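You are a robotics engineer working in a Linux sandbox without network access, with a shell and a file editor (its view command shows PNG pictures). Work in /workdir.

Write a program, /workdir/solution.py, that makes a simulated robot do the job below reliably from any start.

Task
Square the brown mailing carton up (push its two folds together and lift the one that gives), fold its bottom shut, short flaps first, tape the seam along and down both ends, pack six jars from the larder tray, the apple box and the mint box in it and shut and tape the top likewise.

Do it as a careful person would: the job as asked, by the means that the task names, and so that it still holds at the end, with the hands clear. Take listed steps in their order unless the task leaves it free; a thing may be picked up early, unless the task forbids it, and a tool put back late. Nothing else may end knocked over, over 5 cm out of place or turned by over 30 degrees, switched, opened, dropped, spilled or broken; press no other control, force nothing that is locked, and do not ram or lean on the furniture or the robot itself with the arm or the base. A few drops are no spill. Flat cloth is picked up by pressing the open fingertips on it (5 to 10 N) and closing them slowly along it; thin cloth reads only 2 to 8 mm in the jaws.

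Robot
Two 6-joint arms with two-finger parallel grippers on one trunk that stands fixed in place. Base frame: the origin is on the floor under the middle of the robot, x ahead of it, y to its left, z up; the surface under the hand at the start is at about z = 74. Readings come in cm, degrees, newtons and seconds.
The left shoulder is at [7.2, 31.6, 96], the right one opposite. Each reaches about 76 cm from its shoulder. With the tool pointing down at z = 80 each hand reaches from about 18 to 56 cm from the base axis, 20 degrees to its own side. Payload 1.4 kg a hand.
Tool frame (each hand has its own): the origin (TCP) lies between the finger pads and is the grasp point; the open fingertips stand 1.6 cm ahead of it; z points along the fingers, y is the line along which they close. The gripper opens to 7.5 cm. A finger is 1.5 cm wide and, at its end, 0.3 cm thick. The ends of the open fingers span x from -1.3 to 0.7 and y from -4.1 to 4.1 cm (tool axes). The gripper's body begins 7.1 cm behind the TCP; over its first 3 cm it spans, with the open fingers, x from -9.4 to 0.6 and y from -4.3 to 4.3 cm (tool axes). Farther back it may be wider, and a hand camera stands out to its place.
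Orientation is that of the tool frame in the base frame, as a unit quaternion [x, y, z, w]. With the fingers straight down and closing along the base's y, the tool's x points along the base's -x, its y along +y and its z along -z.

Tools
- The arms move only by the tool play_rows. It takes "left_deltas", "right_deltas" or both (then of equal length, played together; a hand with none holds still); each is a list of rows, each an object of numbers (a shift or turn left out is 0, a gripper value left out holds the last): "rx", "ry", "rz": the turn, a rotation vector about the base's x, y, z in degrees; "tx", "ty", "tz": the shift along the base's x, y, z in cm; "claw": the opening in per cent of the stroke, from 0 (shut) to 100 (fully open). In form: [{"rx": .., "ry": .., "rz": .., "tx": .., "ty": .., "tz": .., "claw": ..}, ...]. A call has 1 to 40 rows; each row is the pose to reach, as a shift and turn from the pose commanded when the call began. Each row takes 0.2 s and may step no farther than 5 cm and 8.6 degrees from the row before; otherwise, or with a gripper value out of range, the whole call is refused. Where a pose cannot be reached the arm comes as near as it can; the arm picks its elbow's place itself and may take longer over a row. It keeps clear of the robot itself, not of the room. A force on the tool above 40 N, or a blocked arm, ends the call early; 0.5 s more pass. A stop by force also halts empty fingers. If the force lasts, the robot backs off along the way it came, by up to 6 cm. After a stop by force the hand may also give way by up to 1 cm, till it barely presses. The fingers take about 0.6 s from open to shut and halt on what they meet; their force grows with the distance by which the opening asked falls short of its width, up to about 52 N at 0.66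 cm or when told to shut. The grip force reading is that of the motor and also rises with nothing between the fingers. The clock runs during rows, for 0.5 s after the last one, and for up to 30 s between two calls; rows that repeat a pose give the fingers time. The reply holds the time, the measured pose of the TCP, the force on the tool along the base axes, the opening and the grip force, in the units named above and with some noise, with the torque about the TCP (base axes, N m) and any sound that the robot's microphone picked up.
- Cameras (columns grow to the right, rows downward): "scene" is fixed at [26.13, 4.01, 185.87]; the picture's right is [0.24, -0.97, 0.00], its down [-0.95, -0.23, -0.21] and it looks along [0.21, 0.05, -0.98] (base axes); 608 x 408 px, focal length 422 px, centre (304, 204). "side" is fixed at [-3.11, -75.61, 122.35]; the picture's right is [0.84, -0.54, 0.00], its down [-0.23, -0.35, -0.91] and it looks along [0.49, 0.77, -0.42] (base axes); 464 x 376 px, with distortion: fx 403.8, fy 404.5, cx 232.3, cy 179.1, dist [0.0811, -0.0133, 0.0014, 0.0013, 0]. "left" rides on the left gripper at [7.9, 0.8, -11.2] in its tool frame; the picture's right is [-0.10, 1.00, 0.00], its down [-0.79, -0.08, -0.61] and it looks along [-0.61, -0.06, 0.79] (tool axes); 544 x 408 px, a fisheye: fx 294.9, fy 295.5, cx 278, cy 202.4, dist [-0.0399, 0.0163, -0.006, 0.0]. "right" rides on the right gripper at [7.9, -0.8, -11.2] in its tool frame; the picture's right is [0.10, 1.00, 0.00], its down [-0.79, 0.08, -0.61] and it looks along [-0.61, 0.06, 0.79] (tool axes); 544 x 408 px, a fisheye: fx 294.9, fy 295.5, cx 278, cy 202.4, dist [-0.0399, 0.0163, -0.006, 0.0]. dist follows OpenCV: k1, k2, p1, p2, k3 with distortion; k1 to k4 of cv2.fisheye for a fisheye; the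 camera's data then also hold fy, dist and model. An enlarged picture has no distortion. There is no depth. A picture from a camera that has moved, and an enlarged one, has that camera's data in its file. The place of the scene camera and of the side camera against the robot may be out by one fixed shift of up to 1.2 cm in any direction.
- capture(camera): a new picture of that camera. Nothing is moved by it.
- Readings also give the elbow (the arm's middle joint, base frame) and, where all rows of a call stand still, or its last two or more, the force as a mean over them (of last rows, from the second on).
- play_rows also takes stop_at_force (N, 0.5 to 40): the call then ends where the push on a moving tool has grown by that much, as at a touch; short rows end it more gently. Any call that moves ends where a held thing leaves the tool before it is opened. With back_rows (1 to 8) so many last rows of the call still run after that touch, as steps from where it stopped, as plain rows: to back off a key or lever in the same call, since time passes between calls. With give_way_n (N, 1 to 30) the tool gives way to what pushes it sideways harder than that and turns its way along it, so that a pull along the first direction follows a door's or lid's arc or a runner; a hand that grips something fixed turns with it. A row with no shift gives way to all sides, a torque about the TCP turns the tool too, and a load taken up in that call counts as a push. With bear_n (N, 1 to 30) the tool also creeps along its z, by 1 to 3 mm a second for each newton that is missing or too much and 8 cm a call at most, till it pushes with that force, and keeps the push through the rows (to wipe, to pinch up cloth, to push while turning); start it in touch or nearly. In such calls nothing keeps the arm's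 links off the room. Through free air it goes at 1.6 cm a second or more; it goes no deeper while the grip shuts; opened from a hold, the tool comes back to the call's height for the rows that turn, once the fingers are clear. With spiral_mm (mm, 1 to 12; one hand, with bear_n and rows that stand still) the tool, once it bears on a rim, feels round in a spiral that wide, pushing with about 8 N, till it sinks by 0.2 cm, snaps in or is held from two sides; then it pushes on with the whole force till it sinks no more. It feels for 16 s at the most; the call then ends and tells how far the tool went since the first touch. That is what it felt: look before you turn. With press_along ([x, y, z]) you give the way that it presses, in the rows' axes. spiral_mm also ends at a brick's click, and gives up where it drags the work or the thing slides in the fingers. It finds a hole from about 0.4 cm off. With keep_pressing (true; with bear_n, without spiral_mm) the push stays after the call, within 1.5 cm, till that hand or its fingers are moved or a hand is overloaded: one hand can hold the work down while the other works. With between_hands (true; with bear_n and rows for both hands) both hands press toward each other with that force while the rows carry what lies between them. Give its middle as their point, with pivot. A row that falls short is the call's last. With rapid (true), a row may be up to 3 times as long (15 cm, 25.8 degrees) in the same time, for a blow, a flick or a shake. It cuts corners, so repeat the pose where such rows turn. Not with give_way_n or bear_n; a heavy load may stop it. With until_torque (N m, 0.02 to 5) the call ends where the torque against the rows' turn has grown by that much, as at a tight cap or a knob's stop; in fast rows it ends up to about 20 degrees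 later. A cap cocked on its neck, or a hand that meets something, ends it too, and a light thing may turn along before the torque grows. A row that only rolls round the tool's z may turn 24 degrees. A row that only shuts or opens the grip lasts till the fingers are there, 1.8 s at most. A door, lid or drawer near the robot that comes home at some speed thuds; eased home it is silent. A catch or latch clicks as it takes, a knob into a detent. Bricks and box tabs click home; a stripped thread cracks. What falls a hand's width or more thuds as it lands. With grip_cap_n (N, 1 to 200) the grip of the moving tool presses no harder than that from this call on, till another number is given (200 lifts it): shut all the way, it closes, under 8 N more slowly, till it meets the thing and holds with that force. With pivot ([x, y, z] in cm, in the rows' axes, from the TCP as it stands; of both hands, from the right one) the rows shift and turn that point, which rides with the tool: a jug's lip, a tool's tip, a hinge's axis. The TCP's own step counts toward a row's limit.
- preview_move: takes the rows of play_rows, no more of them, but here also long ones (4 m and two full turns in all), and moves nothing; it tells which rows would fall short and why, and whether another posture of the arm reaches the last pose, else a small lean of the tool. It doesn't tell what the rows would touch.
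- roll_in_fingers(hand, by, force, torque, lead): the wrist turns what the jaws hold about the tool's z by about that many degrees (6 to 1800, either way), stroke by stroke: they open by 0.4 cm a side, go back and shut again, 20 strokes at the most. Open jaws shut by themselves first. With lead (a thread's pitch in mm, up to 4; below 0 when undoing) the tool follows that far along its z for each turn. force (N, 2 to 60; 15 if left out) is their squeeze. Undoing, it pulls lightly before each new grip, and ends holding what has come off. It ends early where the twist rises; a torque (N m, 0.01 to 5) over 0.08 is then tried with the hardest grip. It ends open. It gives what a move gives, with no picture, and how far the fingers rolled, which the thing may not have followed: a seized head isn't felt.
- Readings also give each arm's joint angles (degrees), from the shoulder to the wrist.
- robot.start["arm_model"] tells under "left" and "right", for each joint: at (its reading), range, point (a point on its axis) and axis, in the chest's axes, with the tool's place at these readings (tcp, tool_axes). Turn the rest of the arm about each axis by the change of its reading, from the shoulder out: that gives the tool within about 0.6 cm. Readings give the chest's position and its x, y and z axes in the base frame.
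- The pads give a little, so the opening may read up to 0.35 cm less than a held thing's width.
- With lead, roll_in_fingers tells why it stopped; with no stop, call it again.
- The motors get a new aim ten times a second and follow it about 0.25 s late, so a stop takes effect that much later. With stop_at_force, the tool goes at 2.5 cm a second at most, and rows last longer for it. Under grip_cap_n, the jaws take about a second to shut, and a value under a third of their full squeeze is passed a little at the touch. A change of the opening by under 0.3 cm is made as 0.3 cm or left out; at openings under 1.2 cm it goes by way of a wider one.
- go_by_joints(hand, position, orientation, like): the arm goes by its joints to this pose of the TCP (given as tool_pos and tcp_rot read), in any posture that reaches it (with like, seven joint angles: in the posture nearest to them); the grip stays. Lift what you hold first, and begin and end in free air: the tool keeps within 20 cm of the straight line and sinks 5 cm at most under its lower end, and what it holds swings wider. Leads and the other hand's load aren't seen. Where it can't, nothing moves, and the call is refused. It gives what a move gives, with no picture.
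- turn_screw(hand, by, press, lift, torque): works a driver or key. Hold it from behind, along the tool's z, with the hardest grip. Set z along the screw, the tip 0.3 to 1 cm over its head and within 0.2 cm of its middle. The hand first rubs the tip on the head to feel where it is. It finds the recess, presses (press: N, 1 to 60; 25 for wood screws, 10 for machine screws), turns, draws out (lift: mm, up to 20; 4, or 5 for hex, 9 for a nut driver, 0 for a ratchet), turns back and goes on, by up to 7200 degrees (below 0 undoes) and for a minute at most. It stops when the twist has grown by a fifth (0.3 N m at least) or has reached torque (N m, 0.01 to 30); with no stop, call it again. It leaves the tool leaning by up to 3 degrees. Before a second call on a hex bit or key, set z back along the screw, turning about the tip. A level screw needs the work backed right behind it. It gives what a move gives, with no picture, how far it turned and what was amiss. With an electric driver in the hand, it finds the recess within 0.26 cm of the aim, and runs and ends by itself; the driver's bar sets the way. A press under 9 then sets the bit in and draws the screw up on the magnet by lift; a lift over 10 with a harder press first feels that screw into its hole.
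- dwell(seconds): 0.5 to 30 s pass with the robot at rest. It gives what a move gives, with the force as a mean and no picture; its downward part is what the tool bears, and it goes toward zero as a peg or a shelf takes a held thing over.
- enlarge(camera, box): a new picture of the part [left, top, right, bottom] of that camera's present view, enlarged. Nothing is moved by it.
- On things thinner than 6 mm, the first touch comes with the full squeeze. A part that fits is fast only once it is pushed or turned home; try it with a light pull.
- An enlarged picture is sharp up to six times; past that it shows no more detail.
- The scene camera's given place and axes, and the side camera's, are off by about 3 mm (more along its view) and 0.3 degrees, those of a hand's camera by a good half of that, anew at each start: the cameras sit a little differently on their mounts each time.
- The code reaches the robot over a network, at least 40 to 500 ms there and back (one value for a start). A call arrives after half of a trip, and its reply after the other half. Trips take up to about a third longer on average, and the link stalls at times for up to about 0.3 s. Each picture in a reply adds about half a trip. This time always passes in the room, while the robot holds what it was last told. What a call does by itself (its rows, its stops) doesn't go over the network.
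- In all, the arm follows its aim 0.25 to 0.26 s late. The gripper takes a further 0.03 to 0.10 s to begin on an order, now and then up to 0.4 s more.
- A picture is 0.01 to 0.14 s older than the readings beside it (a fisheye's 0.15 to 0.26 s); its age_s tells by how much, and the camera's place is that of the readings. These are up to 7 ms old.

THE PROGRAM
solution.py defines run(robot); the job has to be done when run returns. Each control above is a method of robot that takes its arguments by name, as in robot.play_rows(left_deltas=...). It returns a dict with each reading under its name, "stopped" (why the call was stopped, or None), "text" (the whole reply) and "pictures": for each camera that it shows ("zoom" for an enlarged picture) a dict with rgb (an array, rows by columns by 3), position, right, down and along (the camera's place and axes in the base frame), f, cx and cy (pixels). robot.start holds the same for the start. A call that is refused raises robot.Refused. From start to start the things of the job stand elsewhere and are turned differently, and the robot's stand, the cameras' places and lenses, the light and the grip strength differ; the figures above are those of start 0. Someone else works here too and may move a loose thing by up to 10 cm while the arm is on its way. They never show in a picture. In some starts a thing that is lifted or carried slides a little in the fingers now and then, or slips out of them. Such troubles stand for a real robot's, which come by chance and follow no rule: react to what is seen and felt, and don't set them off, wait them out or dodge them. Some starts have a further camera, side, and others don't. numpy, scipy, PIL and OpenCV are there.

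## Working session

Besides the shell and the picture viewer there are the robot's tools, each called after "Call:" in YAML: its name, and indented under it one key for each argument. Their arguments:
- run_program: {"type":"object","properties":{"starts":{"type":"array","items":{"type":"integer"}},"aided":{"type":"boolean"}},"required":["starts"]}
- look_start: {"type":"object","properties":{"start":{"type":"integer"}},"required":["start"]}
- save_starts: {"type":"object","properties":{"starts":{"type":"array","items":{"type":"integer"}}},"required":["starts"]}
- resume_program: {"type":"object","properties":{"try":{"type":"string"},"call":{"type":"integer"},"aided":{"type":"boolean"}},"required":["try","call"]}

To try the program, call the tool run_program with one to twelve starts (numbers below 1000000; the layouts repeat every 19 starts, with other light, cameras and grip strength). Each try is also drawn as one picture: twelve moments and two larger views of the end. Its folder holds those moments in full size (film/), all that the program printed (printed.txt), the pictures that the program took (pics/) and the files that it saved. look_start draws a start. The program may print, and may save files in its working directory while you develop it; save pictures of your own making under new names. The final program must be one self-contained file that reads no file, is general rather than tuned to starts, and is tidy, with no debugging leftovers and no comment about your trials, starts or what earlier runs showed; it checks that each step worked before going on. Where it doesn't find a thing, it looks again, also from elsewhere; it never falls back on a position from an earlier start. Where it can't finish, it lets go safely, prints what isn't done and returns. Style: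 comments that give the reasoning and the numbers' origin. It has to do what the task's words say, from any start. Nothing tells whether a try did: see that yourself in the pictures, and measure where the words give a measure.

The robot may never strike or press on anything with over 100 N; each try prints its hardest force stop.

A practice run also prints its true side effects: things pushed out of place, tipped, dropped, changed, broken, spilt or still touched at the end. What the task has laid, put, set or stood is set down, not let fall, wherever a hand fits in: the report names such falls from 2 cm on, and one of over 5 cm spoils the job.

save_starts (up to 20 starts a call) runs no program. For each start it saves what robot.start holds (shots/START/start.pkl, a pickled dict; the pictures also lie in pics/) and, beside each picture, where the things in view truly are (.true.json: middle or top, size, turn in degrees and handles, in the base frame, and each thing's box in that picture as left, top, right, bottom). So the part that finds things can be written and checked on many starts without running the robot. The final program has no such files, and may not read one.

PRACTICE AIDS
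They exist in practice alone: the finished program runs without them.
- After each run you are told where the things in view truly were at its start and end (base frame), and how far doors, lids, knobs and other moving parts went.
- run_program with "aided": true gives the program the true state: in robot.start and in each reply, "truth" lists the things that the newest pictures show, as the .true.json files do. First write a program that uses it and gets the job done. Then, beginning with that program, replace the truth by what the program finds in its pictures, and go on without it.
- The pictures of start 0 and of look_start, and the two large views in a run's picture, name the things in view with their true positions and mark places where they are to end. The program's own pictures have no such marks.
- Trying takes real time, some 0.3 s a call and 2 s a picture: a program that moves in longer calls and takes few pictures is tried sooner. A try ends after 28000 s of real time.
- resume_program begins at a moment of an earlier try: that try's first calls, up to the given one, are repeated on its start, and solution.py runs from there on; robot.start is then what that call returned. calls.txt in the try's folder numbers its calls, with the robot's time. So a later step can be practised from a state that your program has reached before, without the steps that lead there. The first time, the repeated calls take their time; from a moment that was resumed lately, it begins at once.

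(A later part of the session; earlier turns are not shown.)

```bash
cd /workdir && cat src/h_bench.py; cat ar.py; cat log.sh; cat mis.sh
```

```text
# ------------------------------------------------------------ handling things

PARK = {s: Pose((14, 56 * hand_sign(s), 98), down(60 * hand_sign(s))) for s in SIDES}
READY = {s: Pose((27, 42 * hand_sign(s), 100), down(20 * hand_sign(s), 15)) for s in SIDES}
BOXES = {"apple box": "red", "mint box": "green"}


class Bench:
    """What stands on the bench, and the handling of single things."""

    def __init__(self, robot):
        self.rig = Rig(robot)
        self.things = self.rig.obstacles
        self.in_hand = {}

    @property
    def carton(self):
        return self.things["carton"]

    def loose(self, kind=Thing):
        return [t for t in self.things.values() if isinstance(t, kind)]

    # ---- looking

    def map(self):
        bench = map_bench(self.rig)
        middle = bench.seen & (np.abs(bench.points[..., 1]) < 45) & (np.abs(bench.points[..., 0] - 55) < 20)
        bench.wood = self.rig.wood["scene"] = wood_tint(bench.rgb[middle])
        return bench

    def survey(self):
        rig = self.rig
        rig.move(**PARK, step=4.5, turn=8.2)
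        bench = self.map()
        inside = np.abs(find_flat_carton(bench).inv()(bench.points))
        calibrate(rig, bench, bench.seen & ((inside[..., 0] > FLAT_WIDE / 2 + 3) | (inside[..., 1] > FLAT_LONG / 2 + 3)))
        self.corner = vec(*find_bench_edges(bench))
        # The instruction card stands at the back of the bench, 52 cm or more behind its edge.
        self.things["card"] = Block(Pose((self.corner[0] + 57, 0, TABLE)), (10, 200, 70))
        rig.move(**PARK, step=4.5, turn=8.2)
        self.take_stock(self.map())

    def support(self, points):
        """How far these points are inside the bench's front edge and right end."""
        return np.min(np.atleast_2d(points)[:, :2] - self.corner)

    def on_bench(self, point, depth=50):
        """At first the things of the job stand within 50 cm of the bench's edge and 112 cm of its right end."""
        return self.support(point) > 0 and np.all(point[:2] < self.corner + (depth, depth + 62))

    def take_stock(self, bench):
        """Finds the things of the job on a map of the bench."""
        def find(things, floor=TABLE, others=()):
            fits = things[0].rests[0].sightings(bench, vec(*self.corner + (25, 56), TABLE), 56, floor, others)
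            poses = [pose for _, pose in fits if self.on_bench(pose.p)]
            if len(poses) < len(things):
                raise Failed("cannot find the " + things[-1].name)
            for thing, pose in zip(things, poses):
                self.things[thing.name], thing.pose = thing, pose
            return things

        self.things["carton"] = tube(find_flat_carton(bench), FLAT)
        gun = find([Gun("tape gun")])
        places_ = [jar.centre for jar in find([Jar("jar %d" % k) for k in range(1, 7)], TABLE + TRAY_FLOOR, gun)]
        low, high = np.min(places_, 0)[:2], np.max(places_, 0)[:2]
        self.things["tray"] = Block(Pose((*(low + high) / 2, TABLE + 0.7)), (*high - low + 10, 1.4))
        for name, colour in BOXES.items():
            find([Box(name, colour)], TABLE, gun)

    def over_carton(self, point):
        return not self.carton.lying and np.all(np.abs(self.carton.pose.inv()(point)[:2]) < (HALF_LONG, HALF_WIDE))

    def in_carton(self, point):
        return self.over_carton(point) and self.carton.height == ON_BOTTOM and self.carton.angles[FIRST] < 30

    def in_tray(self, point):
        """How far a point is inside the tray's rim."""
        tray = self.things["tray"]
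        return np.min((tray.half - np.abs(tray.pose.inv()(point)))[:2])

    def floor_under(self, point):
        if self.over_carton(point):
            return TABLE + (FLOOR if self.in_carton(point) else self.carton.height + 0.25)
        return TABLE + TRAY_FLOOR * (self.in_tray(point) > 0)

    def search(self, thing, view, near, half, fallen=False):
        """Where a view shows a thing within half cm of a place, not counting the others: None if it doesn't."""
        others = [t for t in self.loose() if t is not thing]
        hidden = [t for t in others if fallen or not isinstance(t, type(thing))]
        floor, fits = TABLE if fallen else self.floor_under(near), []
        for rest in thing.rests if fallen else [thing.rest]:
            for score, pose in rest.sightings(view, near, half, floor, hidden, [thing.pose] * (not fallen)):
                centre = pose(thing.middle)
                if self.on_bench(centre, 56) and all(np.linalg.norm(centre - t.centre) > 3 for t in others):
                    # Of the poses that look the same, the one nearest to the last; and on the surface that is there.
                    turn = rotvec(thing.pose.R @ pose.R.T)[2] * (rest is thing.rest)
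                    pose = pose.turned(EZ, rest.period * round(turn / rest.period) if rest.period else turn, centre)
                    sight = centre - view.pose.p
                    fits.append((score, pose.shifted(sight / sight[2] * (self.floor_under(centre) - floor))))
        self.note("fits", thing.name, [(round(float(s), 2), p(thing.middle).round(1).tolist()) for s, p in fits[:6]])
        return max(fits, key=lambda f: f[0] if fallen else -change(f[1], thing.pose), default=(0, None))[1]

    def clear_view(self, poses):
        for side, arm in self.rig.arms.items():
            if not arm.push.any():
                self.rig.travel(side, poses[side])

    def wide_views(self, near):
        """Views of the bench with the place that each is searched round: from above, then from a hand held high."""
        self.clear_view(PARK)
        yield self.map(), vec(*self.corner + (25, 56), TABLE), 62
        for point in [near] + [vec(self.corner[0] + 28, y, TABLE) for y in (-55, -20, 20, 50)]:
            side = SIDES[int(point[1] < 0)]
            toward = heading(point - vec(6, 30 * hand_sign(side), 0))
            self.make_way(side)
            self.rig.travel(side, eased(side, Pose((*(point - 8 * level(toward))[:2], 101), down(toward))), 100)
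            yield self.rig.look(side), point, 28

    def refind(self, thing, side=None):
        """Looks where a thing is now, and tells how far it has moved: from the hand over it, else from above with the
        hands out of the way, and at last all over the bench, in whatever way it may lie."""
        rig, found = self.rig, None
        if side and not thing.fallen:
            found = self.search(thing, rig.look(side), thing.centre, 7)
        if found is None and not thing.fallen:
            self.clear_view(READY)
            found = self.search(thing, rig.close_up(thing.centre, 26), thing.centre, 20)
        if found is None:
            thing.fallen = True
            found = next(filter(None, (self.search(thing, *view, True) for view in self.wide_views(thing.centre))), None)
        if found is None:
            raise Failed("cannot find the " + thing.name)
        moved, thing.pose, thing.fallen = change(thing.pose, found), found, False
        return moved

    # ---- room

    def margins(self, work, ignore=()):
        """One by one: the support, the room to the joint limits (4 degrees count as 1 cm), and the distance to other things."""
        if len(work.feet):
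            yield self.support(work.feet)
        for side, pose, _ in work.holds:
            yield self.rig.arms[side].room(pose) / 4
        others = [thing for name, thing in self.things.items() if name not in ignore]
        for balls in itertools.chain(work.shapes, (arm_and_hand(*hold) for hold in work.holds)):
            yield min(thing.distance(balls) for thing in others)

    def opening(self, thing, grip, pose):
        """The claw for going round a thing; there is little room in the carton."""
        return claw_for(thing.jaws(grip) + (1.2 if self.in_carton(pose(thing.middle)) else 3))

    def reach(self, side, thing, grip, pose=None):
        """The margins for taking a thing by a grip, or for setting it down so at another place."""
        pose = pose or thing.pose
        hold, claw = pose @ grip, self.opening(thing, grip, pose)
        hand = placed(hold, hand_shape(round(STROKE * claw / 100, 1)))
        yield 5 * (np.min(hand[:, 2] - hand[:, 3]) - TABLE)       # half a centimetre over the bench is ample
        yield from self.margins(Work([(side, hold.shifted(rise * EZ), claw) for rise in (0, HOVER)], [], []), (thing.name, "tray", "bench"))

    def handiest(self, side, thing, grips, pose=None):
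        """The first of these grips that is handy, or else the best one; and its margin."""
        return best(grips, lambda g: self.reach(side, thing, g, pose), 1.0)

    def free_places(self, thing, rests, count=40):
        """Poses in which a thing would have room on the bench or on the tray, the nearest first."""
        others = [t for name, t in self.things.items() if name not in (thing.name, "tray", "bench")]
        radius = np.linalg.norm(thing.balls[:, :3] - thing.middle, axis=1).max()
        near = Pose((min(thing.centre[0], 42), thing.centre[1], TABLE))
        points = (p.p for p in places(np.arange(20, 61, 3), np.arange(-60, 61, 3), [0], near))
        points = (p for p in points if self.support(p) > 5 and abs(self.in_tray(p)) > 3.2 and not self.over_carton(p)
                  and min(t.distance(np.array([[*p + 3 * EZ, min(radius, 6)]])) for t in others) > 1.5)
        for point in itertools.islice(points, count):
            for rest, yaw in itertools.product(rests, range(0, 360, 30)):
                pose = place(*point[:2], yaw, self.floor_under(point)) @ rest.pose
                if min(t.distance(thing.shape(pose)) for t in others) > 1.5:
                    yield pose

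    # ---- taking and putting

    def take(self, side, thing, grips):
        """Lifts a thing by the first grip that is handy, and tells which that was; None if there is none."""
        rig, arm, rest, misses = self.rig, self.rig.arms[side], thing.rest, 0
        for _ in range(6):
            grip, margin = self.handiest(side, thing, grips)
            if margin < 0.4 or thing.rest is not rest:
                return None
            claw, above = self.opening(thing, grip, thing.pose), backed_off(thing.pose @ grip, HOVER)
            rig.travel(side, above, claw)
            # A gun on edge is placed better by the scene camera than by the hand's slanting view.
            if not isinstance(rest, Askew) and self.refind(thing, side) > 1.2:
                continue
            hold = thing.pose @ grip
            rig.travel(side, above, claw)
            rig.move(**{side: backed_off(hold, 3.5)}, step=2)
            if not rig.move(**{side: hold}, step=1, hold=1, stop_at_force=18):
                rig.move(**{side: hold}, claw=0, hold=2, grip_cap_n=thing.squeeze)
                if abs(arm.gap - thing.jaws(grip)) < 0.6:
                    thing.home = thing.home or thing.pose
                    self.in_hand[side] = self.things.pop(thing.name), grip
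                    arm.carry(thing.shape(grip.inv()), grip.inv()(thing.middle), thing.weight, arm.gap)
                    rig.move(**{side: hold.shifted(HOVER * EZ)}, step=2)
                    return grip
            rig.move(**{side: arm.aim}, claw=claw, hold=1, grip_cap_n=200)
            rig.move(**{side: backed_off(hold, HOVER)}, step=2)
            thing.fallen, misses = True, misses + 1
            if misses == 2:
                break
            self.refind(thing)
        raise Failed("cannot get hold of the " + thing.name)

    def lower(self, side, hold):
        """Sinks a held thing to just over its place; tells whether it got there, or nearly so if it hangs lower than it did."""
        touched = self.rig.move(**{side: hold.shifted(0.8 * EZ)}, step=1.5, stop_at_force=14)
        return not touched or self.rig.arms[side].at.p[2] - hold.p[2] < self.in_hand[side][0].slack

    def let_go(self, side, pose, opening=2.0):
        """Stands the held thing down from just over its place, opens the fingers and lifts them off it."""
        rig, arm = self.rig, self.rig.arms[side]
        thing, grip = self.in_hand.pop(side)
        hold = pose @ grip
        arm.carry()
        self.things[thing.name], thing.pose = thing, pose
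        # Heights are known to 0.35 cm; the arm yields by that much at about 6 N.
        hold = Pose((*hold.p[:2], max(hold.p[2] - 0.3, arm.aim.p[2] - (0.2 if arm.adrift else 1.1))), hold.R)
        rig.move(**{side: hold}, step=0.5, hold=1)
        rig.move(**{side: arm.aim}, claw=claw_for(thing.jaws(grip) + opening), hold=2, grip_cap_n=200)
        rig.move(**{side: backed_off(hold, 3)}, step=2)

    def put(self, side, pose, anyhow=False):
        """Sets the held thing down at a pose; anyhow, on whatever it meets there."""
        thing, grip = self.in_hand[side]
        hold, self.rig.arms[side].held = pose @ grip, thing.shape(grip.inv())
        self.rig.travel(side, hold.shifted(HOVER * EZ))
        if not self.lower(side, hold) and not anyhow:
            raise Failed("something is in the way of the " + thing.name)
        self.let_go(side, pose)
        self.rig.move(**{side: backed_off(self.rig.arms[side].aim, HOVER - 3)})

    def usable(self, thing, pose, holds=None):
        """Those of the holds (side, grip), or of all that there are, by which a thing can be handled at this pose."""
        holds = itertools.product(SIDES, thing.grips()) if holds is None else holds
        return (hold for hold in holds if all(m > 0.5 for m in self.reach(hold[0], thing, hold[1], pose)))

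    def make_way(self, side):
        """Takes the other hand aside, unless it holds something down."""
        other = SIDES[side == "left"]
        if not self.rig.arms[other].push.any():
            self.rig.travel(other, READY[other])

    def shift(self, thing, goals):
        """Moves a thing to one of these poses and tells so; or else to a place where it can be gripped anew to get there."""
        def best_move(poses):
            return best(((pose, hold) for pose in poses for hold in now), lambda m: itertools.chain(
                self.reach(m[1][0], thing, m[1][1], m[0]), self.reach(m[1][0], thing, m[1][1])), 1.2)

        now = list(self.usable(thing, thing.pose))
        move, margin = best_move(goals)
        direct = margin > 0.5
        if now and not direct:
            last = list({h: 0 for goal in goals[::1 + len(goals) // 12] for h in self.usable(thing, goal)})
            move, margin = best_move(p for p in self.free_places(thing, thing.rests[:2]) if any(self.usable(thing, p, last)))
        self.note("shift", thing.name, len(now), direct, margin, move and (move[1][0], move[0](thing.middle).round(1), move[0].R[2].round(1)))
        if margin <= 0.5:
            raise Failed("the %s is out of reach" % thing.name)
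        pose, (side, grip) = move
        self.make_way(side)
        if self.take(side, thing, [grip]) is None:
            return False
        self.put(side, pose)
        return direct

    def bring(self, thing, goal):
        if change(thing.pose, goal) > 2 and not any(self.shift(thing, [goal]) for _ in range(4)):
            raise Failed("the %s cannot be brought to its place" % thing.name)

    def fetch(self, side, thing, grips):
        """Lifts a thing by one of these grips; if it lies on its side or too far off, it is first set down anew."""
        for _ in range(4):
            grip = thing.rest is thing.rests[0] and self.take(side, thing, grips)
            if grip:
                return grip
            goals = (p for p in self.free_places(thing, thing.rests[:1]) if self.handiest(side, thing, grips, p)[1] > 0.9)
            self.shift(thing, list(itertools.islice(goals, 200)))
        raise Failed("the %s is out of reach" % thing.name)

    # ---- righting a fallen tape gun

    def drag(self, gun):
        """Rubber fingertips on the roll hold better than the gun does on the bench: draws it to where it can be gripped."""
        def room(shift):
            poses = [gun.pose.shifted(t * shift) for t in (0.4, 0.7, 1)]
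            yield from self.margins(Work([], [gun.shape(p) for p in poses], poses[-1](np.array([HUB, gun.middle]))), (gun.name, "bench"))
            # Failing that, it is drawn toward the middle of the arms' reach.
            yield 2 if any(self.usable(gun, gun.pose.shifted(0.8 * shift), holds)) else 1 - abs((gun.centre + shift)[0] - 40) / 40

        def margins(hold):
            side, first = hold
            yield from self.margins(Work([(side, first.shifted(d), 0) for d in (0 * EZ, shift, 4 * EZ)], [], []), (gun.name,))
            yield 2 * gun.distance(arm_and_hand(side, first.shifted(2 * EZ), 0))

        rig, holds = self.rig, list(itertools.product(SIDES, gun.grips()))
        shift, spare = best((d * level(h) for d in (6, 10, 14, 18) for h in range(0, 360, 15)), room)
        top = gun.pose(HUB) + (GUN_Z * abs(gun.pose.R[2, 2]) + ROLL_RADIUS * np.linalg.norm(gun.pose.R[2, :2])) * EZ
        (side, first), margin = best(((side, tip_at(top, down(toward + roll, lean, toward))) for lean in range(0, 61, 10)
                                      for side in SIDES for toward in range(-90, 91, 30) for roll in (0, 45, -45, 90, -90)), margins)
        self.note("drag", side, top, shift, first.R[:, 2], margin)
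        if margin < 0.5 or spare < -1:
            raise Failed("the tape gun is out of reach")
        self.make_way(side)
        rig.travel(side, first.shifted(4 * EZ), 0)
        rig.move(**{side: first.shifted(2 * EZ)}, step=1)
        first = first.shifted((rig.feel({side: first.shifted(0.8 * EZ)}, most=2.3).get(side, -2) + 0.8) * EZ)
        rig.move(**{side: first}, push=-7 * EZ, rows=2)
        rig.move(**{side: first.shifted(shift)}, push=6 * unit(shift) - 7 * EZ, step=1)
        rig.move(**{side: first.shifted(shift + 5 * EZ)}, push=0)
        gun.pose = gun.pose.shifted(shift)

    def right_gun(self, gun):
        """Brings the gun to lie on its plate within reach. Set down at up to 50 degrees from that, it goes over by itself;
        from its hub it gets there by way of its roll."""
        def roomy(pose):
            return any(all(m > 2 for m in self.reach(side, gun, grip, pose)) for side in SIDES for grip in (HANDLE_GRIPS[0], TAPE_GRIP))

        for _ in range(7):
            handy = any(self.usable(gun, gun.pose))
            self.note("right gun", gun.pose(HUB), gun.pose.R[2], handy)
            if handy and gun.rest is gun.rests[0]:
                return
            if handy:
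                flat = list(filter(roomy, self.free_places(gun, gun.rests[:1], 60)))
                angles = (0, 22, 36, 50, 90) if gun.pose.R[2, 2] < -0.4 else (0, 22, 36, 50)
                self.shift(gun, [tilted(pose, angle) for angle in angles for pose in flat])
            else:
                self.drag(gun)
            gun.fallen = True
            self.refind(gun)
        raise Failed("the tape gun cannot be laid on its plate")

    def withdraw(self, side):
        """Frees a hand and takes it clear. What it still holds is set down; what it has lost is noted as fallen."""
        rig, arm = self.rig, self.rig.arms[side]
        arm.contact = TIP
        if side in self.in_hand and arm.jaws and not arm.lost_load():
            thing, grip = self.in_hand[side]
            thing.pose = arm.at @ grip.inv()
            rig.move(**{side: arm.aim.shifted(2 * EZ)}, push=0, step=1)
            pose, margin = best(self.free_places(thing, thing.rests), lambda p: self.reach(side, thing, grip, p), 1.2)
            self.put(side, pose if margin > 0.4 else thing.home, anyhow=True)
        elif side in self.in_hand:
            thing, grip = self.in_hand.pop(side)
            self.things[thing.name], thing.fallen = thing, True
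            thing.pose = place(*(arm.at @ grip.inv()).p[:2], 0) @ thing.rests[0].pose
        pinching = arm.gap > 0.15 and arm.claw < 1
        arm.carry()
        if pinching or arm.adrift or arm.push.any():
            rig.move(**{side: arm.aim}, claw=claw_for(arm.gap + 1.2) if pinching else None, push=0, rows=3, grip_cap_n=200)
            rig.move(**{side: eased(side, arm.aim.shifted(2.5 * EZ), room=2)}, step=1)
        rig.travel(side, READY[side])
# ar.py RUN lo hi side [thing]: arm states per call with the truth of a thing
exec(open('off.py').read())
import sys
run,lo,hi,side=sys.argv[1],int(sys.argv[2]),int(sys.argv[3]),sys.argv[4]; name=sys.argv[5] if len(sys.argv)>5 else 'red tape gun'
with open('runs/%s/states.pkl'%run,'rb') as f:
    while True:
        try: n,arms,T=pickle.load(f)
        except EOFError: break
        if lo<=n<=hi:
            a=_live(arms)[side]; t=[x for x in T if x['name']==name]
            print(n,'at',a.at.p.round(1),'err',(a.at.p-a.aim.p).round(1),'z',a.at.R[:,2].round(2),'x',a.at.R[:,0].round(1),'F',a.force.round(0),'gap %.1f'%a.gap,[(x['centre'],round(x['yaw']),x.get('tilt')) for x in t[:1]])
#!/bin/bash
# log.sh run [from-regex] [n]
grep -v "^CHECK\|^corner\| fits " runs/$1/log.txt | sed 's/array(//g; s/play_rows STOPPED: stopped in//; s/np.float64//g; s/the force on the tool //; s/ F \[.*//; s/  */ /g; s/\[ /[/g; s/ \]/]/g; s/None/_/g' | cut -c1-${4:-160} | sed -n "/${2:-=====}/,\$p" | head -${3:-150}
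#!/bin/bash
for d in runs/$1_*; do echo "== $(basename $d)"; grep "MISHAP\|FAILED\|thud\|blocked\|strip False\|LIMIT.* room -[0-9][0-9]\|passed its\|leant.*[0-9][0-9] N\|Traceback" $d/log.txt | sed 's/play_rows STOPPED: stopped in//; s/  */ /g' | cut -c1-${2:-90} | awk '{k=$0; sub(/^ ?\[[0-9]+\] ([0-9]+s )?/,"",k); if(k!=p)print; p=k}' | head -${3:-12}; done
```

```bash
cd /workdir && grep -n "out of reach\|robot's body\|meet the" -r runs/*/log.txt | cut -c1-260 | head -40; sed -n '/===== 4/,$p' runs/077_start208/log.txt | head -30 | cut -c1-400
```

```text
runs/059_start42/log.txt:78:FAILED tape the tape gun is out of reach
runs/059_start58/log.txt:50:FAILED tape the tape gun is out of reach
runs/064_start43/log.txt:157:  [341] | right hand out of reach, approached as far as the arm can: row 9 (row 9: the arm would meet the robot's body; short by 0.5 cm and 0.0 degrees)
runs/064_start43/log.txt:158:  [342] | right hand out of reach, approached as far as the arm can: row 1 (row 1: the arm would meet the robot's body; short by 1.1 cm and 2.0 degrees)
runs/067_start42/log.txt:149:[441] 792s MISHAP the tape gun is out of reach
runs/068_start42/log.txt:300:[657] 1281s MISHAP the tape gun is out of reach
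runs/070_start42/log.txt:120:[366] 694s MISHAP the tape gun is out of reach
runs/070_start42/log.txt:139:[418] 783s MISHAP the tape gun is out of reach
runs/070_start42/log.txt:140:[418] 783s MISHAP the tape gun is out of reach
runs/070_start42/log.txt:141:FAILED 7 drops the tape gun is out of reach
runs/070_start42/log.txt:156:[456] 845s MISHAP the tape gun is out of reach
runs/070_start42/log.txt:158:[456] 845s MISHAP the tape gun is out of reach
runs/070_start42/log.txt:172:[493] 908s MISHAP the tape gun is out of reach
runs/071_start42/log.txt:128:[448] 875s MISHAP the tape gun is out of reach
runs/071_start42/log.txt:132:[451] 889s MISHAP the tape gun is out of reach
runs/071_start42/log.txt:136:[452] 889s MISHAP the tape gun is out of reach
runs/071_start42/log.txt:137:[452] 889s MISHAP the tape gun is out of reach
runs/071_start42/log.txt:138:FAILED 7 drops the tape gun is out of reach
runs/071_start42/log.txt:143:[455] 889s MISHAP the tape gun is out of reach
runs/071_start42/log.txt:145:[455] 889s MISHAP the tape gun is out of reach
runs/071_start42/log.txt:149:[456] 889s MISHAP the tape gun is out of reach
runs/073_start201/log.txt:185:  [431] | left hand out of reach, approached as far as the arm can: row 3 (row 3: the arm would meet the robot's body; short by 0.5 cm and 1.0 degrees)
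runs/073_start204/log.txt:100:[222] 481s MISHAP the tape gun is out of reach
runs/077_start208/log.txt:22:  [92] | left hand out of reach, approached as far as the arm can: row 22 (row 22: the arm would meet the robot's body; short by 2.1 cm and 4.0 degrees)
runs/077_start208/log.txt:27:  [98] | left hand out of reach, approached as far as the arm can: row 3 (row 3: joint 4 at its end (1 is at the shoulder); short by 2.6 cm and 3.0 degrees)
runs/077_start208/log.txt:30:  [102] | left hand out of reach, approached as far as the arm can: row 2 (row 2: joint 4 at its end (1 is at the shoulder); short by 1.7 cm and 0.0 degrees)
runs/077_start208/log.txt:33:  [104] | left hand out of reach, approached as far as the arm can: row 1 (row 1: joint 4 at its end (1 is at the shoulder); short by 3.2 cm and 3.0 degrees)
runs/077_start208/log.txt:36:  [108] | left hand out of reach, approached as far as the arm can: row 2 (row 2: joint 4 at its end (1 is at the shoulder); short by 2.2 cm and 0.0 degrees)
runs/077_start208/log.txt:39:  [110] | left hand out of reach, approached as far as the arm can: row 1 (row 1: joint 4 at its end (1 is at the shoulder); short by 3.1 cm and 3.0 degrees)
runs/077_start208/log.txt:42:  [114] | left hand out of reach, approached as far as the arm can: row 1 (row 1: joint 4 at its end (1 is at the shoulder); short by 0.6 cm and 0.0 degrees)
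runs/077_start208/log.txt:45:  [116] | left hand out of reach, approached as far as the arm can: row 1 (row 1: joint 4 at its end (1 is at the shoulder); short by 3.2 cm and 3.0 degrees)
runs/077_start208/log.txt:50:  [122] | left hand out of reach, approached as far as the arm can: row 1 (row 1: joint 4 at its end (1 is at the shoulder); short by 1.3 cm and 0.0 degrees)
runs/077_start214/log.txt:28:  [111] | left hand out of reach, approached as far as the arm can: row 15 (row 15: the arm would meet the robot's body; short by 1.3 cm and 5.0 degrees)
runs/077_start214/log.txt:31:  [115] | left hand out of reach, approached as far as the arm can: row 22 (row 22: joint 4 at its end (1 is at the shoulder); short by 1.3 cm and 5.0 degrees)
runs/077_start214/log.txt:34:  [117] | left hand out of reach, approached as far as the arm can: row 15 (row 15: the arm would meet the robot's body; short by 2.0 cm and 8.0 degrees)
runs/077_start214/log.txt:37:  [121] | left hand out of reach, approached as far as the arm can: row 15 (row 15: joint 4 at its end (1 is at the shoulder); short by 1.7 cm and 6.0 degrees)
runs/077_start214/log.txt:40:  [123] | left hand out of reach, approached as far as the arm can: row 16 (row 16: the arm would meet the robot's body; short by 0.7 cm and 3.0 degrees)
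runs/077_start214/log.txt:43:  [126] | left hand out of reach, approached as far as the arm can: row 1 (row 1: the arm would meet the robot's body; short by 1.5 cm and 1.0 degrees)
===== 4 stand it bottom up call 91 t 153
  [92] | left hand out of reach, approached as far as the arm can: row 22 (row 22: the arm would meet the robot's body; short by 2.1 cm and 4.0 degrees)
[93] 159s C L at (40.7 -1.7 106) moved [ 0.  0. -0.] -0 s 32/0.27 A [0, 0, 0, 0] sk -2 
[95] 168s MISHAP cannot get hold of the carton's flap
[97] 173s C L at (40.7 -1.7 106) moved [0. 0. 0.] 0 s 30/0.25 A [0, 0, 0, 0] sk -2 
[97] 173s right gun [ 31.88 -35.87  76.9 ] [0. 0. 1.] True
  [98] | left hand out of reach, approached as far as the arm can: row 3 (row 3: joint 4 at its end (1 is at the shoulder); short by 2.6 cm and 3.0 degrees)
[99] 182s C L at (40.7 -1.7 106) moved [-0.  0. -0.] -0 s 31/0.26 A [0, 0, 0, 0] sk -2 
[101] 190s MISHAP cannot get hold of the carton's flap
  [102] | left hand out of reach, approached as far as the arm can: row 2 (row 2: joint 4 at its end (1 is at the shoulder); short by 1.7 cm and 0.0 degrees)
[103] 191s C L at (40.7 -1.7 106) moved [-0.  0. -0.] -0 s 31/0.26 A [0, 0, 0, 0] sk -2 
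[103] 191s right gun [ 31.88 -35.87  76.9 ] [0. 0. 1.] True
  [104] | left hand out of reach, approached as far as the arm can: row 1 (row 1: joint 4 at its end (1 is at the shoulder); short by 3.2 cm and 3.0 degrees)
[105] 200s C L at (40.7 -1.7 106) moved [-0.  0.  0.] 0 s 30/0.26 A [0, 0, 0, 0] sk -2 
[107] 208s MISHAP cannot get hold of the carton's flap
  [108] | left hand out of reach, approached as far as the arm can: row 2 (row 2: joint 4 at its end (1 is at the shoulder); short by 2.2 cm and 0.0 degrees)
[109] 209s C L at (40.7 -1.7 106) moved [-0.  0.  0.] 0 s 31/0.26 A [0, 0, 0, 0] sk -2 
[109] 209s right gun [ 31.88 -35.87  76.9 ] [0. 0. 1.] True
  [110] | left hand out of reach, approached as far as the arm can: row 1 (row 1: joint 4 at its end (1 is at the shoulder); short by 3.1 cm and 3.0 degrees)
[111] 218s C L at (40.7 -1.7 106) moved [0. 0. 0.] -0 s 30/0.26 A [0, 0, 0, 0] sk -2 
[113] 226s MISHAP cannot get hold of the carton's flap
  [114] | left hand out of reach, approached as far as the arm can: row 1 (row 1: joint 4 at its end (1 is at the shoulder); short by 0.6 cm and 0.0 degrees)
[115] 227s C L at (40.7 -1.7 106) moved [-0.  0. -0.] 0 s 31/0.26 A [0, 0, 0, 0] sk -2 
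[115] 227s right gun [ 31.88 -35.87  76.9 ] [0. 0. 1.] True
  [116] | left hand out of reach, approached as far as the arm can: row 1 (row 1: joint 4 at its end (1 is at the shoulder); short by 3.2 cm and 3.0 degrees)
[117] 236s C L at (40.7 -1.7 106) moved [ 0.  0. -0.] 0 s 31/0.26 A [0, 0, 0, 0] sk -2 
[119] 244s MISHAP cannot get hold of the carton's flap
FAILED 4 stand it bottom up cannot get hold of the carton's flap
[121] T : 
  [122] | left hand out of reach, approached as far as the arm can: row 1 (row 1: joint 4 at its end (1 is at the shoulder); short by 1.3 cm and 0.0 degrees)
```

```bash
cd /workdir && ls runs/077_start208 | head -30; sed -n 90,96p runs/077_start208/calls.txt | cut -c1-600; cat off.py; grep -n "def call" -A45 src/dev.py | head -90
```

```text
calls.txt
ck_0.pkl
ck_1.pkl
ck_2.pkl
ck_3.pkl
film
film.png
find041.pkl
find041.png
find125.pkl
find125.png
find137.pkl
find137.png
log.txt
pics
printed.txt
s00__scene.png
s01__side.png
see055.pkl
see055.png
see062.pkl
see062.png
see065.pkl
see065.png
see080.pkl
see080.png
see090.pkl
see090.png
see093.pkl
see093.png
90 147.2 s enlarge
91 152.9 s dwell
92 159.4 s play_rows
93 159.5 s enlarge
94 162.3 s play_rows
95 167.6 s play_rows
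96 173.4 s play_rows
import glob,pickle
OFFLINE=1
for f in sorted(glob.glob('/workdir/src/[a-z]_*.py'))+['/workdir/src/dev.py']: exec(open(f).read())
np.set_printoptions(precision=2, suppress=True, linewidth=200)
def mkview(d):
    v=View.__new__(View); v.__dict__.update(d); v.pose=Pose(*d['pose']); return v
def save(name, v):
    cv2.imwrite(name, cv2.cvtColor(v.rgb if isinstance(v, View) else v, cv2.COLOR_RGB2BGR))
def loadpic(path):
    import json
    d=json.load(open(path+'.json')); d['rgb']=cv2.cvtColor(cv2.imread(path+'.png'),cv2.COLOR_BGR2RGB); return View(d)
def ortho(v,z,x0,x1,y0,y1,res):
    X,Y=np.meshgrid(np.arange(x1,x0,-res),np.arange(y1,y0,-res),indexing='ij')
    P=np.stack([X,Y,np.full_like(X,z)],-1)
    px=v.pixel(P).astype(np.float32)
    ok=(((P-v.pose.p)@v.pose.R)[...,2]>1)&(px[...,0]>=0)&(px[...,1]>=0)&(px[...,0]<v.rgb.shape[1]-1)&(px[...,1]<v.rgb.shape[0]-1)
    return cv2.remap(v.rgb,px[...,0],px[...,1],cv2.INTER_LINEAR)*ok[...,None].astype(np.uint8),ok
def mkbench(d):
    b=BenchMap.__new__(BenchMap); b.__dict__.update(d); b.pose=Pose(*d['pose']); b.points=grid(Pose((0,0,TABLE)),b.XS,b.YS,b.RES); return b
def benches():
    import json
    for f in sorted(glob.glob('/workdir/runs/005*/data.pkl'))+sorted(glob.glob('/workdir/runs/004*/data.pkl')):
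        s=int(f.split('start')[1].split('/')[0]); D=pickle.load(open(f,'rb'))
        b=mkbench(D['map']) if 'map' in D else BenchMap([mkview(t) for t in D['tiles']])
        yield s,b,json.load(open(f'/workdir/shots/{s%19}/pics/000_scene.true.json'))['things']
def loadsee(path):
    D=pickle.load(open(path+'.pkl','rb')); v=View.__new__(View); v.__dict__.update(_live(D['view'])); v.rgb=cv2.imread(path+'.png')[...,::-1].copy()
    return v,{k:_live(x) for k,x in D.items() if k!='view'}
def drawballs(v,img,balls,col):
    m=np.zeros(img.shape[:2],np.uint8)
    for b in balls: cv2.circle(m,tuple(int(round(c*8)) for c in v.pixel(b[:3])),int(8*b[3]*cm_in_pixels(v,b[:3])),1,-1,shift=3)
    cv2.drawContours(img,cv2.findContours(m,cv2.RETR_LIST,cv2.CHAIN_APPROX_NONE)[0],-1,col,1)
```

```bash
cd /workdir && cat src/dev.py | sed -n 1,272p | cut -c1-220 | grep -n "class \|def " ; grep -n "def resume" -A60 src/dev.py | cut -c1-200
```

```text
9:def print(*a, **k):
14:def _counted(self, name, **a):
30:def _checked(self, tracks, **o):
37:def show(rig, tag, sides=SIDES):
41:def truth(name, t=None):
43:def tshow(tag=''):
50:def save(name, v):
53:def snap(rig, p, half=22, cams=('scene', 'side'), tag=''):
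67:def _plain(o):
74:def _live(o):
81:def checkpoint(job, name):
86:def begin(robot, run=None, name=None, at=None):
105:def jacobian(side, q):
112:def tframe():
115:def theta():
118:def tbox(T=None):
128:def tgun():
131:def wrench(arm):
134:def tall(*words):
137:def tstand():
141:def flaps(which='bottom'):
143:def arm_balls(side, pose, gap):
145:def apart(a, b):
147:def flap_block(S, out, half, z, a):
151:def _apart(self, tracks, **o):
162:def _note(self,*w): print('[%d] %.0fs'%(NCALL[0],Rig.time),*[x.round(2) if isinstance(x,np.ndarray) else round(x,2) if isinstance(x,float) else x for x in w])
165:def tparts(T=None): return {x['name'][len(C_)+1:]:x for x in (Rig.truth if T is None else T) if x['name'].startswith(C_)}
166:def tcarton(c,T=None,off=np.zeros(3)):
182:    def res(v):
186:def ttube(c,T,off):
197:    def make(v): return c.changed(c.pose.shifted(vec(v[0],v[1],0)).turned(EZ,v[2]),skew=c.skew+v[3])
198:    def res(v):
202:def dump(file,view,**d):
205:def _note2(self,*w):
214:def tthing(job,thing,near):
218:def _search2(self,thing,view,near,half,fallen=False):
226:def gun_sits_right(view,gun):
229:def _pack2(self,side,names,slot):
235:def stages(robot,first=0,last=99,run=None,fix=lambda job:0):
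254:def find_ck(robot):
265:def resume(robot,last=99,fix=lambda job:0):
265:def resume(robot,last=99,fix=lambda job:0):
266-    try:
267-        if robot.start['time']<1: return stages(robot,0,last)
268-        run,k=find_ck(robot); return stages(robot,k+1,last,run,fix)
269-    except Exception as e:
270-        if DRY: raise
271-        import traceback; print(traceback.format_exc()); print('FAILED crash',repr(e))
272-
```

View /workdir/runs/077_start208/s01__side.png

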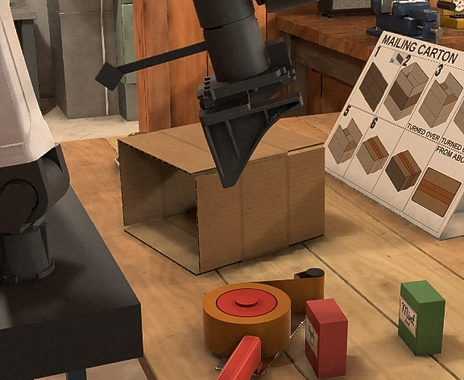

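```bash
cd /workdir && sed -n 9,104p src/dev.py | cut -c1-240; sed -n 147,162p src/dev.py | cut -c1-240; sed -n 235,264p src/dev.py | cut -c1-240
```

```text
def print(*a, **k):
    if os.environ.get('DRY') or os.path.exists('/workdir/off.py') and os.getcwd()=='/workdir' and 'OFFLINE' in globals(): return builtins.print(*a, **k)
    with open('log.txt','a') as f: builtins.print(*a, file=f)
    if str(a[0]).startswith(('FAILED','DONE','Not done')): builtins.print(*a)
_call = Rig.call
def _counted(self, name, **a):
    r = _call(self, name, **a)
    NCALL[0] += 1
    if r.get('stopped'): print('  [%d] %s STOPPED: %s' % (NCALL[0], name, r['stopped'][:90]))
    if name == 'play_rows':
        for l in r['text'].split('\n'):
            if l.split(':')[0].split('_')[0] not in ('left','right','time','chest position','chest axes') and l.strip() and 'joints allow' not in l and not l.startswith('stop'): print('  [%d] |' % NCALL[0], l[:300])
    if 'truth' in r:
        Rig.truth = r['truth']
        for x in Rig.truth: LAST[x['name']] = x
    if 'time' in r: Rig.time = r['time']
    with open('states.pkl', 'ab') as f: pickle.dump((NCALL[0], _plain(self.arms), Rig.truth), f)
    return r
Rig.call = _counted
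Rig.truth = []; Rig.time = 0
_play = Rig.play
def _checked(self, tracks, **o):
    for s, tr in tracks.items():
        rooms = [self.arms[s].room(p, f) for p, c, f in tr]
        if min(rooms) < 0.5:
            k = int(np.argmin(rooms)); print('  [%d] LIMIT %s room %.1f at row %d/%d' % (NCALL[0] + 1, s, rooms[k], k, len(tr)), tr[k][0].p, self.arms[s].joints_for(tr[k][0], tr[k][2]).round(0))
    return _play(self, tracks, **o)
Rig.play = _checked
def show(rig, tag, sides=SIDES):
    for s in sides:
        a = rig.arms[s]
        print('[%d] %s %s aim' % (NCALL[0], tag, s[0]), a.aim.p.round(1), 'err', a.at.p - a.aim.p, rotvec(a.at.R @ a.aim.R.T).round(1), 'F', a.force.round(0), 'gap', a.gap, 'q', a.q.round(0).astype(int))
def truth(name, t=None):
    return [x for x in (t or Rig.truth) if x['name'] == name]
def tshow(tag=''):
    o = []
    for x in Rig.truth:
        n = x['name'].replace('brown mailing carton', 'C')
        if 'now' in x: o.append('%s=%.0f' % (n[2:].replace(' flap','').replace(' bottom','B').replace(' top','T').replace(' wall','W'), x['now']))
        elif n in ('C', 'red tape gun'): o.append('%s %s yaw %.0f tilt %s' % (n, x['centre'], x['yaw'], x.get('tilt')))
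    print('[%d] T %s:' % (NCALL[0], tag), '; '.join(sorted(o)))
def save(name, v):
    cv2.imwrite(name + '.png', cv2.cvtColor(v.rgb if isinstance(v, View) else v, cv2.COLOR_RGB2BGR))
NSNAP = [0]
def snap(rig, p, half=22, cams=('scene', 'side'), tag=''):
    for cam in cams:
        if cam in SIDES: z = rig.look(cam)
        elif cam == 'scene': z = rig.close_up(np.array(p, float), half)
        else:
            v = getattr(rig, 'sideview', None)
            if v is None: continue
            c = v.pixel(p); h = half * v.f[0] / np.linalg.norm(v.pose.p - p)
            H, W = v.rgb.shape[:2]
            hw, hh = min(h * W / H, W / 2), min(h, H / 2)
            c = np.clip(c, [hw, hh], [W - hw, H - hh])
            z = rig.zoom(cam, [c[0] - hw, c[1] - hh, c[0] + hw, c[1] + hh])
        save('s%02d_%s_%s' % (NSNAP[0], tag, cam), z); NSNAP[0] += 1
    tshow(tag)
def _plain(o):
    if isinstance(o, (Pose, View, Arm, ArmModel, Rig, Job)) or type(o).__module__ == Pose.__module__ and hasattr(o, '__dict__') and not isinstance(o, type):
        return ('__obj__', type(o).__name__, {k: _plain(v) for k, v in o.__dict__.items() if k not in ('robot', 'left', 'right') or not isinstance(o, Rig)})
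    if isinstance(o, dict): return {k: _plain(v) for k, v in o.items()}
    if isinstance(o, list): return [_plain(v) for v in o]
    if isinstance(o, tuple): return tuple(_plain(v) for v in o)
    return o
def _live(o):
    if isinstance(o, tuple) and len(o) == 3 and isinstance(o[0], str) and o[0] == '__obj__':
        c = globals()[o[1]]; x = c.__new__(c); x.__dict__.update({k: _live(v) for k, v in o[2].items()}); return x
    if isinstance(o, dict): return {k: _live(v) for k, v in o.items()}
    if isinstance(o, list): return [_live(v) for v in o]
    if isinstance(o, tuple): return tuple(_live(v) for v in o)
    return o
def checkpoint(job, name):
    job.rig.call('dwell', seconds=0.5)
    job.truth_ = Rig.truth
    pickle.dump((NCALL[0], _plain(job)), open('ck_%s.pkl' % name, 'wb'))
    print('CHECKPOINT', name, 'call', NCALL[0], 'time', Rig.time)
def begin(robot, run=None, name=None, at=None):
    if run is None:
        job = Job(robot)
        if 'side' in robot.start['pictures']: job.rig.sideview = View(robot.start['pictures']['side'])
        return job
    NCALL[0], o = pickle.load(open('/workdir/runs/%s/ck_%s.pkl' % (run, name), 'rb'))
    job = _live(o); rig = job.rig
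    rig.robot = robot; rig.left, rig.right = rig.arms['left'], rig.arms['right']
    for a in rig.arms.values():
        a.__dict__.setdefault('adrift',True); a.__dict__.setdefault('held',np.zeros((0,4)))
        if not hasattr(a,'push'): a.load, a.contact, a.push, a.lag = (np.zeros(3), 0.0), TIP, np.zeros(3), np.zeros(6)
    if not hasattr(rig,'obstacles'): rig.obstacles={"bench": Block(Pose((50, 0, TABLE - 20)), (200, 300, 40)),"stand": Block(Pose((0, 0, 80)), (32, 86, 8))}
    Rig.truth = getattr(job, 'truth_', None) or robot.start.get('truth', [])
    if at:
        with open('/workdir/runs/%s/states.pkl' % at[0], 'rb') as f:
            while NCALL[0] != at[1] or f.tell() == 0: NCALL[0], arms, Rig.truth = pickle.load(f)
        rig.arms = _live(arms); rig.left, rig.right = rig.arms['left'], rig.arms['right']
    for x in Rig.truth: LAST[x['name']] = x
    return job
def flap_block(S, out, half, z, a):
    side = np.cross(EZ, out); F = Pose(half * out + z * EZ, np.column_stack([out, side, EZ])).turned(side, -a)
    return Block(S @ F @ Pose((0.17, 0, 3.75)), (0.35, 14.4 if half > 10 else 22, 7.5))
_play2 = Rig.play
def _apart(self, tracks, **o):
    n = len(next(iter(tracks.values()))); worst = (99, 0)
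    for k in range(n):
        e = {s: tracks[s][k][:2] if s in tracks else (a.aim, a.claw) for s, a in self.arms.items()}
        worst = min(worst, (apart(*[arm_balls(s, p, c * .075) for s, (p, c) in e.items()]), k))
    if worst[0] < 0.3: print('  [%d] LIMIT arms apart %.1f at row %d/%d' % (NCALL[0] + 1, *worst, n))
    return _play2(self, tracks, **o)
if os.environ.get('DRY'): Rig.play = _apart

# ---- whole-job helpers
DRY=bool(os.environ.get('DRY')); AIDED=[True]; NSEE=[0]
def _note(self,*w): print('[%d] %.0fs'%(NCALL[0],Rig.time),*[x.round(2) if isinstance(x,np.ndarray) else round(x,2) if isinstance(x,float) else x for x in w])
def stages(robot,first=0,last=99,run=None,fix=lambda job:0):
    AIDED[0]='truth' in robot.start
    job=begin(robot,run,str(first-1)) if run else begin(robot)
    fix(job); steps=job.steps()
    for k in range(first,min(last+1,len(steps))):
        print('=====',k,steps[k][0],'call',NCALL[0],'t %.0f'%Rig.time); t0=time.process_time(); STAGE[0]=k
        try: job.persist(steps[k][1])
        except Failed as e:
            print('FAILED',k,steps[k][0],e)
            if not DRY: snap(job.rig,vec(42,-4,82),half=30); job.give_up()
            return job
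        if k==0 and not DRY:
            job.off=np.zeros(3)
            if AIDED[0]: job.off=job.flat.p-(tbox(robot.start['truth']+list(LAST.values()))@Pose((0,-7.55,0))).p
            print('corner',job.corner,'off',job.off,{n:(t.pose.p[:2].round(1).tolist(),round(heading(t.pose.R[:,0]))) for n,t in job.things.items() if isinstance(t,Thing)})
        if k==1: print(*['%s (%.1f %.1f %.0f)'%(n,*p.p[:2],heading(p.R[:,0])) for n in ('flat','lane','standing','spot','upright','parking') for p in [getattr(job,n,None)] if p],'cpu %.0f'%(time.process_time()-t0))
        if not DRY: checkpoint(job,str(k))
    print('DONE up to',k); return job
STAGE=[0]
def find_ck(robot):
    """the newest checkpoint that this resumed start comes from"""
    import glob, re
    t=robot.start['time']; out=[]
    for f in glob.glob('/workdir/runs/*/printed.txt')+glob.glob('/workdir/runs/*/log.txt'):
        for m in re.finditer(r'CHECKPOINT (\d+) call (\d+) time ([\d.]+)',open(f).read()):
            run=f.split('/')[-2]
            if abs(float(m[3])-t)<3:
                A=pickle.load(open('/workdir/runs/%s/ck_%s.pkl'%(run,m[1]),'rb'))[1][2]['rig'][2]['arms']
                out.append((round(abs(float(m[3])-t)+sum(np.linalg.norm(A[s][2]['read'][2]['p']-robot.start[s+'_tool_pos']) for s in SIDES),2),-int(run[:3]),run,int(m[1])))
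    print('RESUME',min(out)); return min(out)[2:]
```

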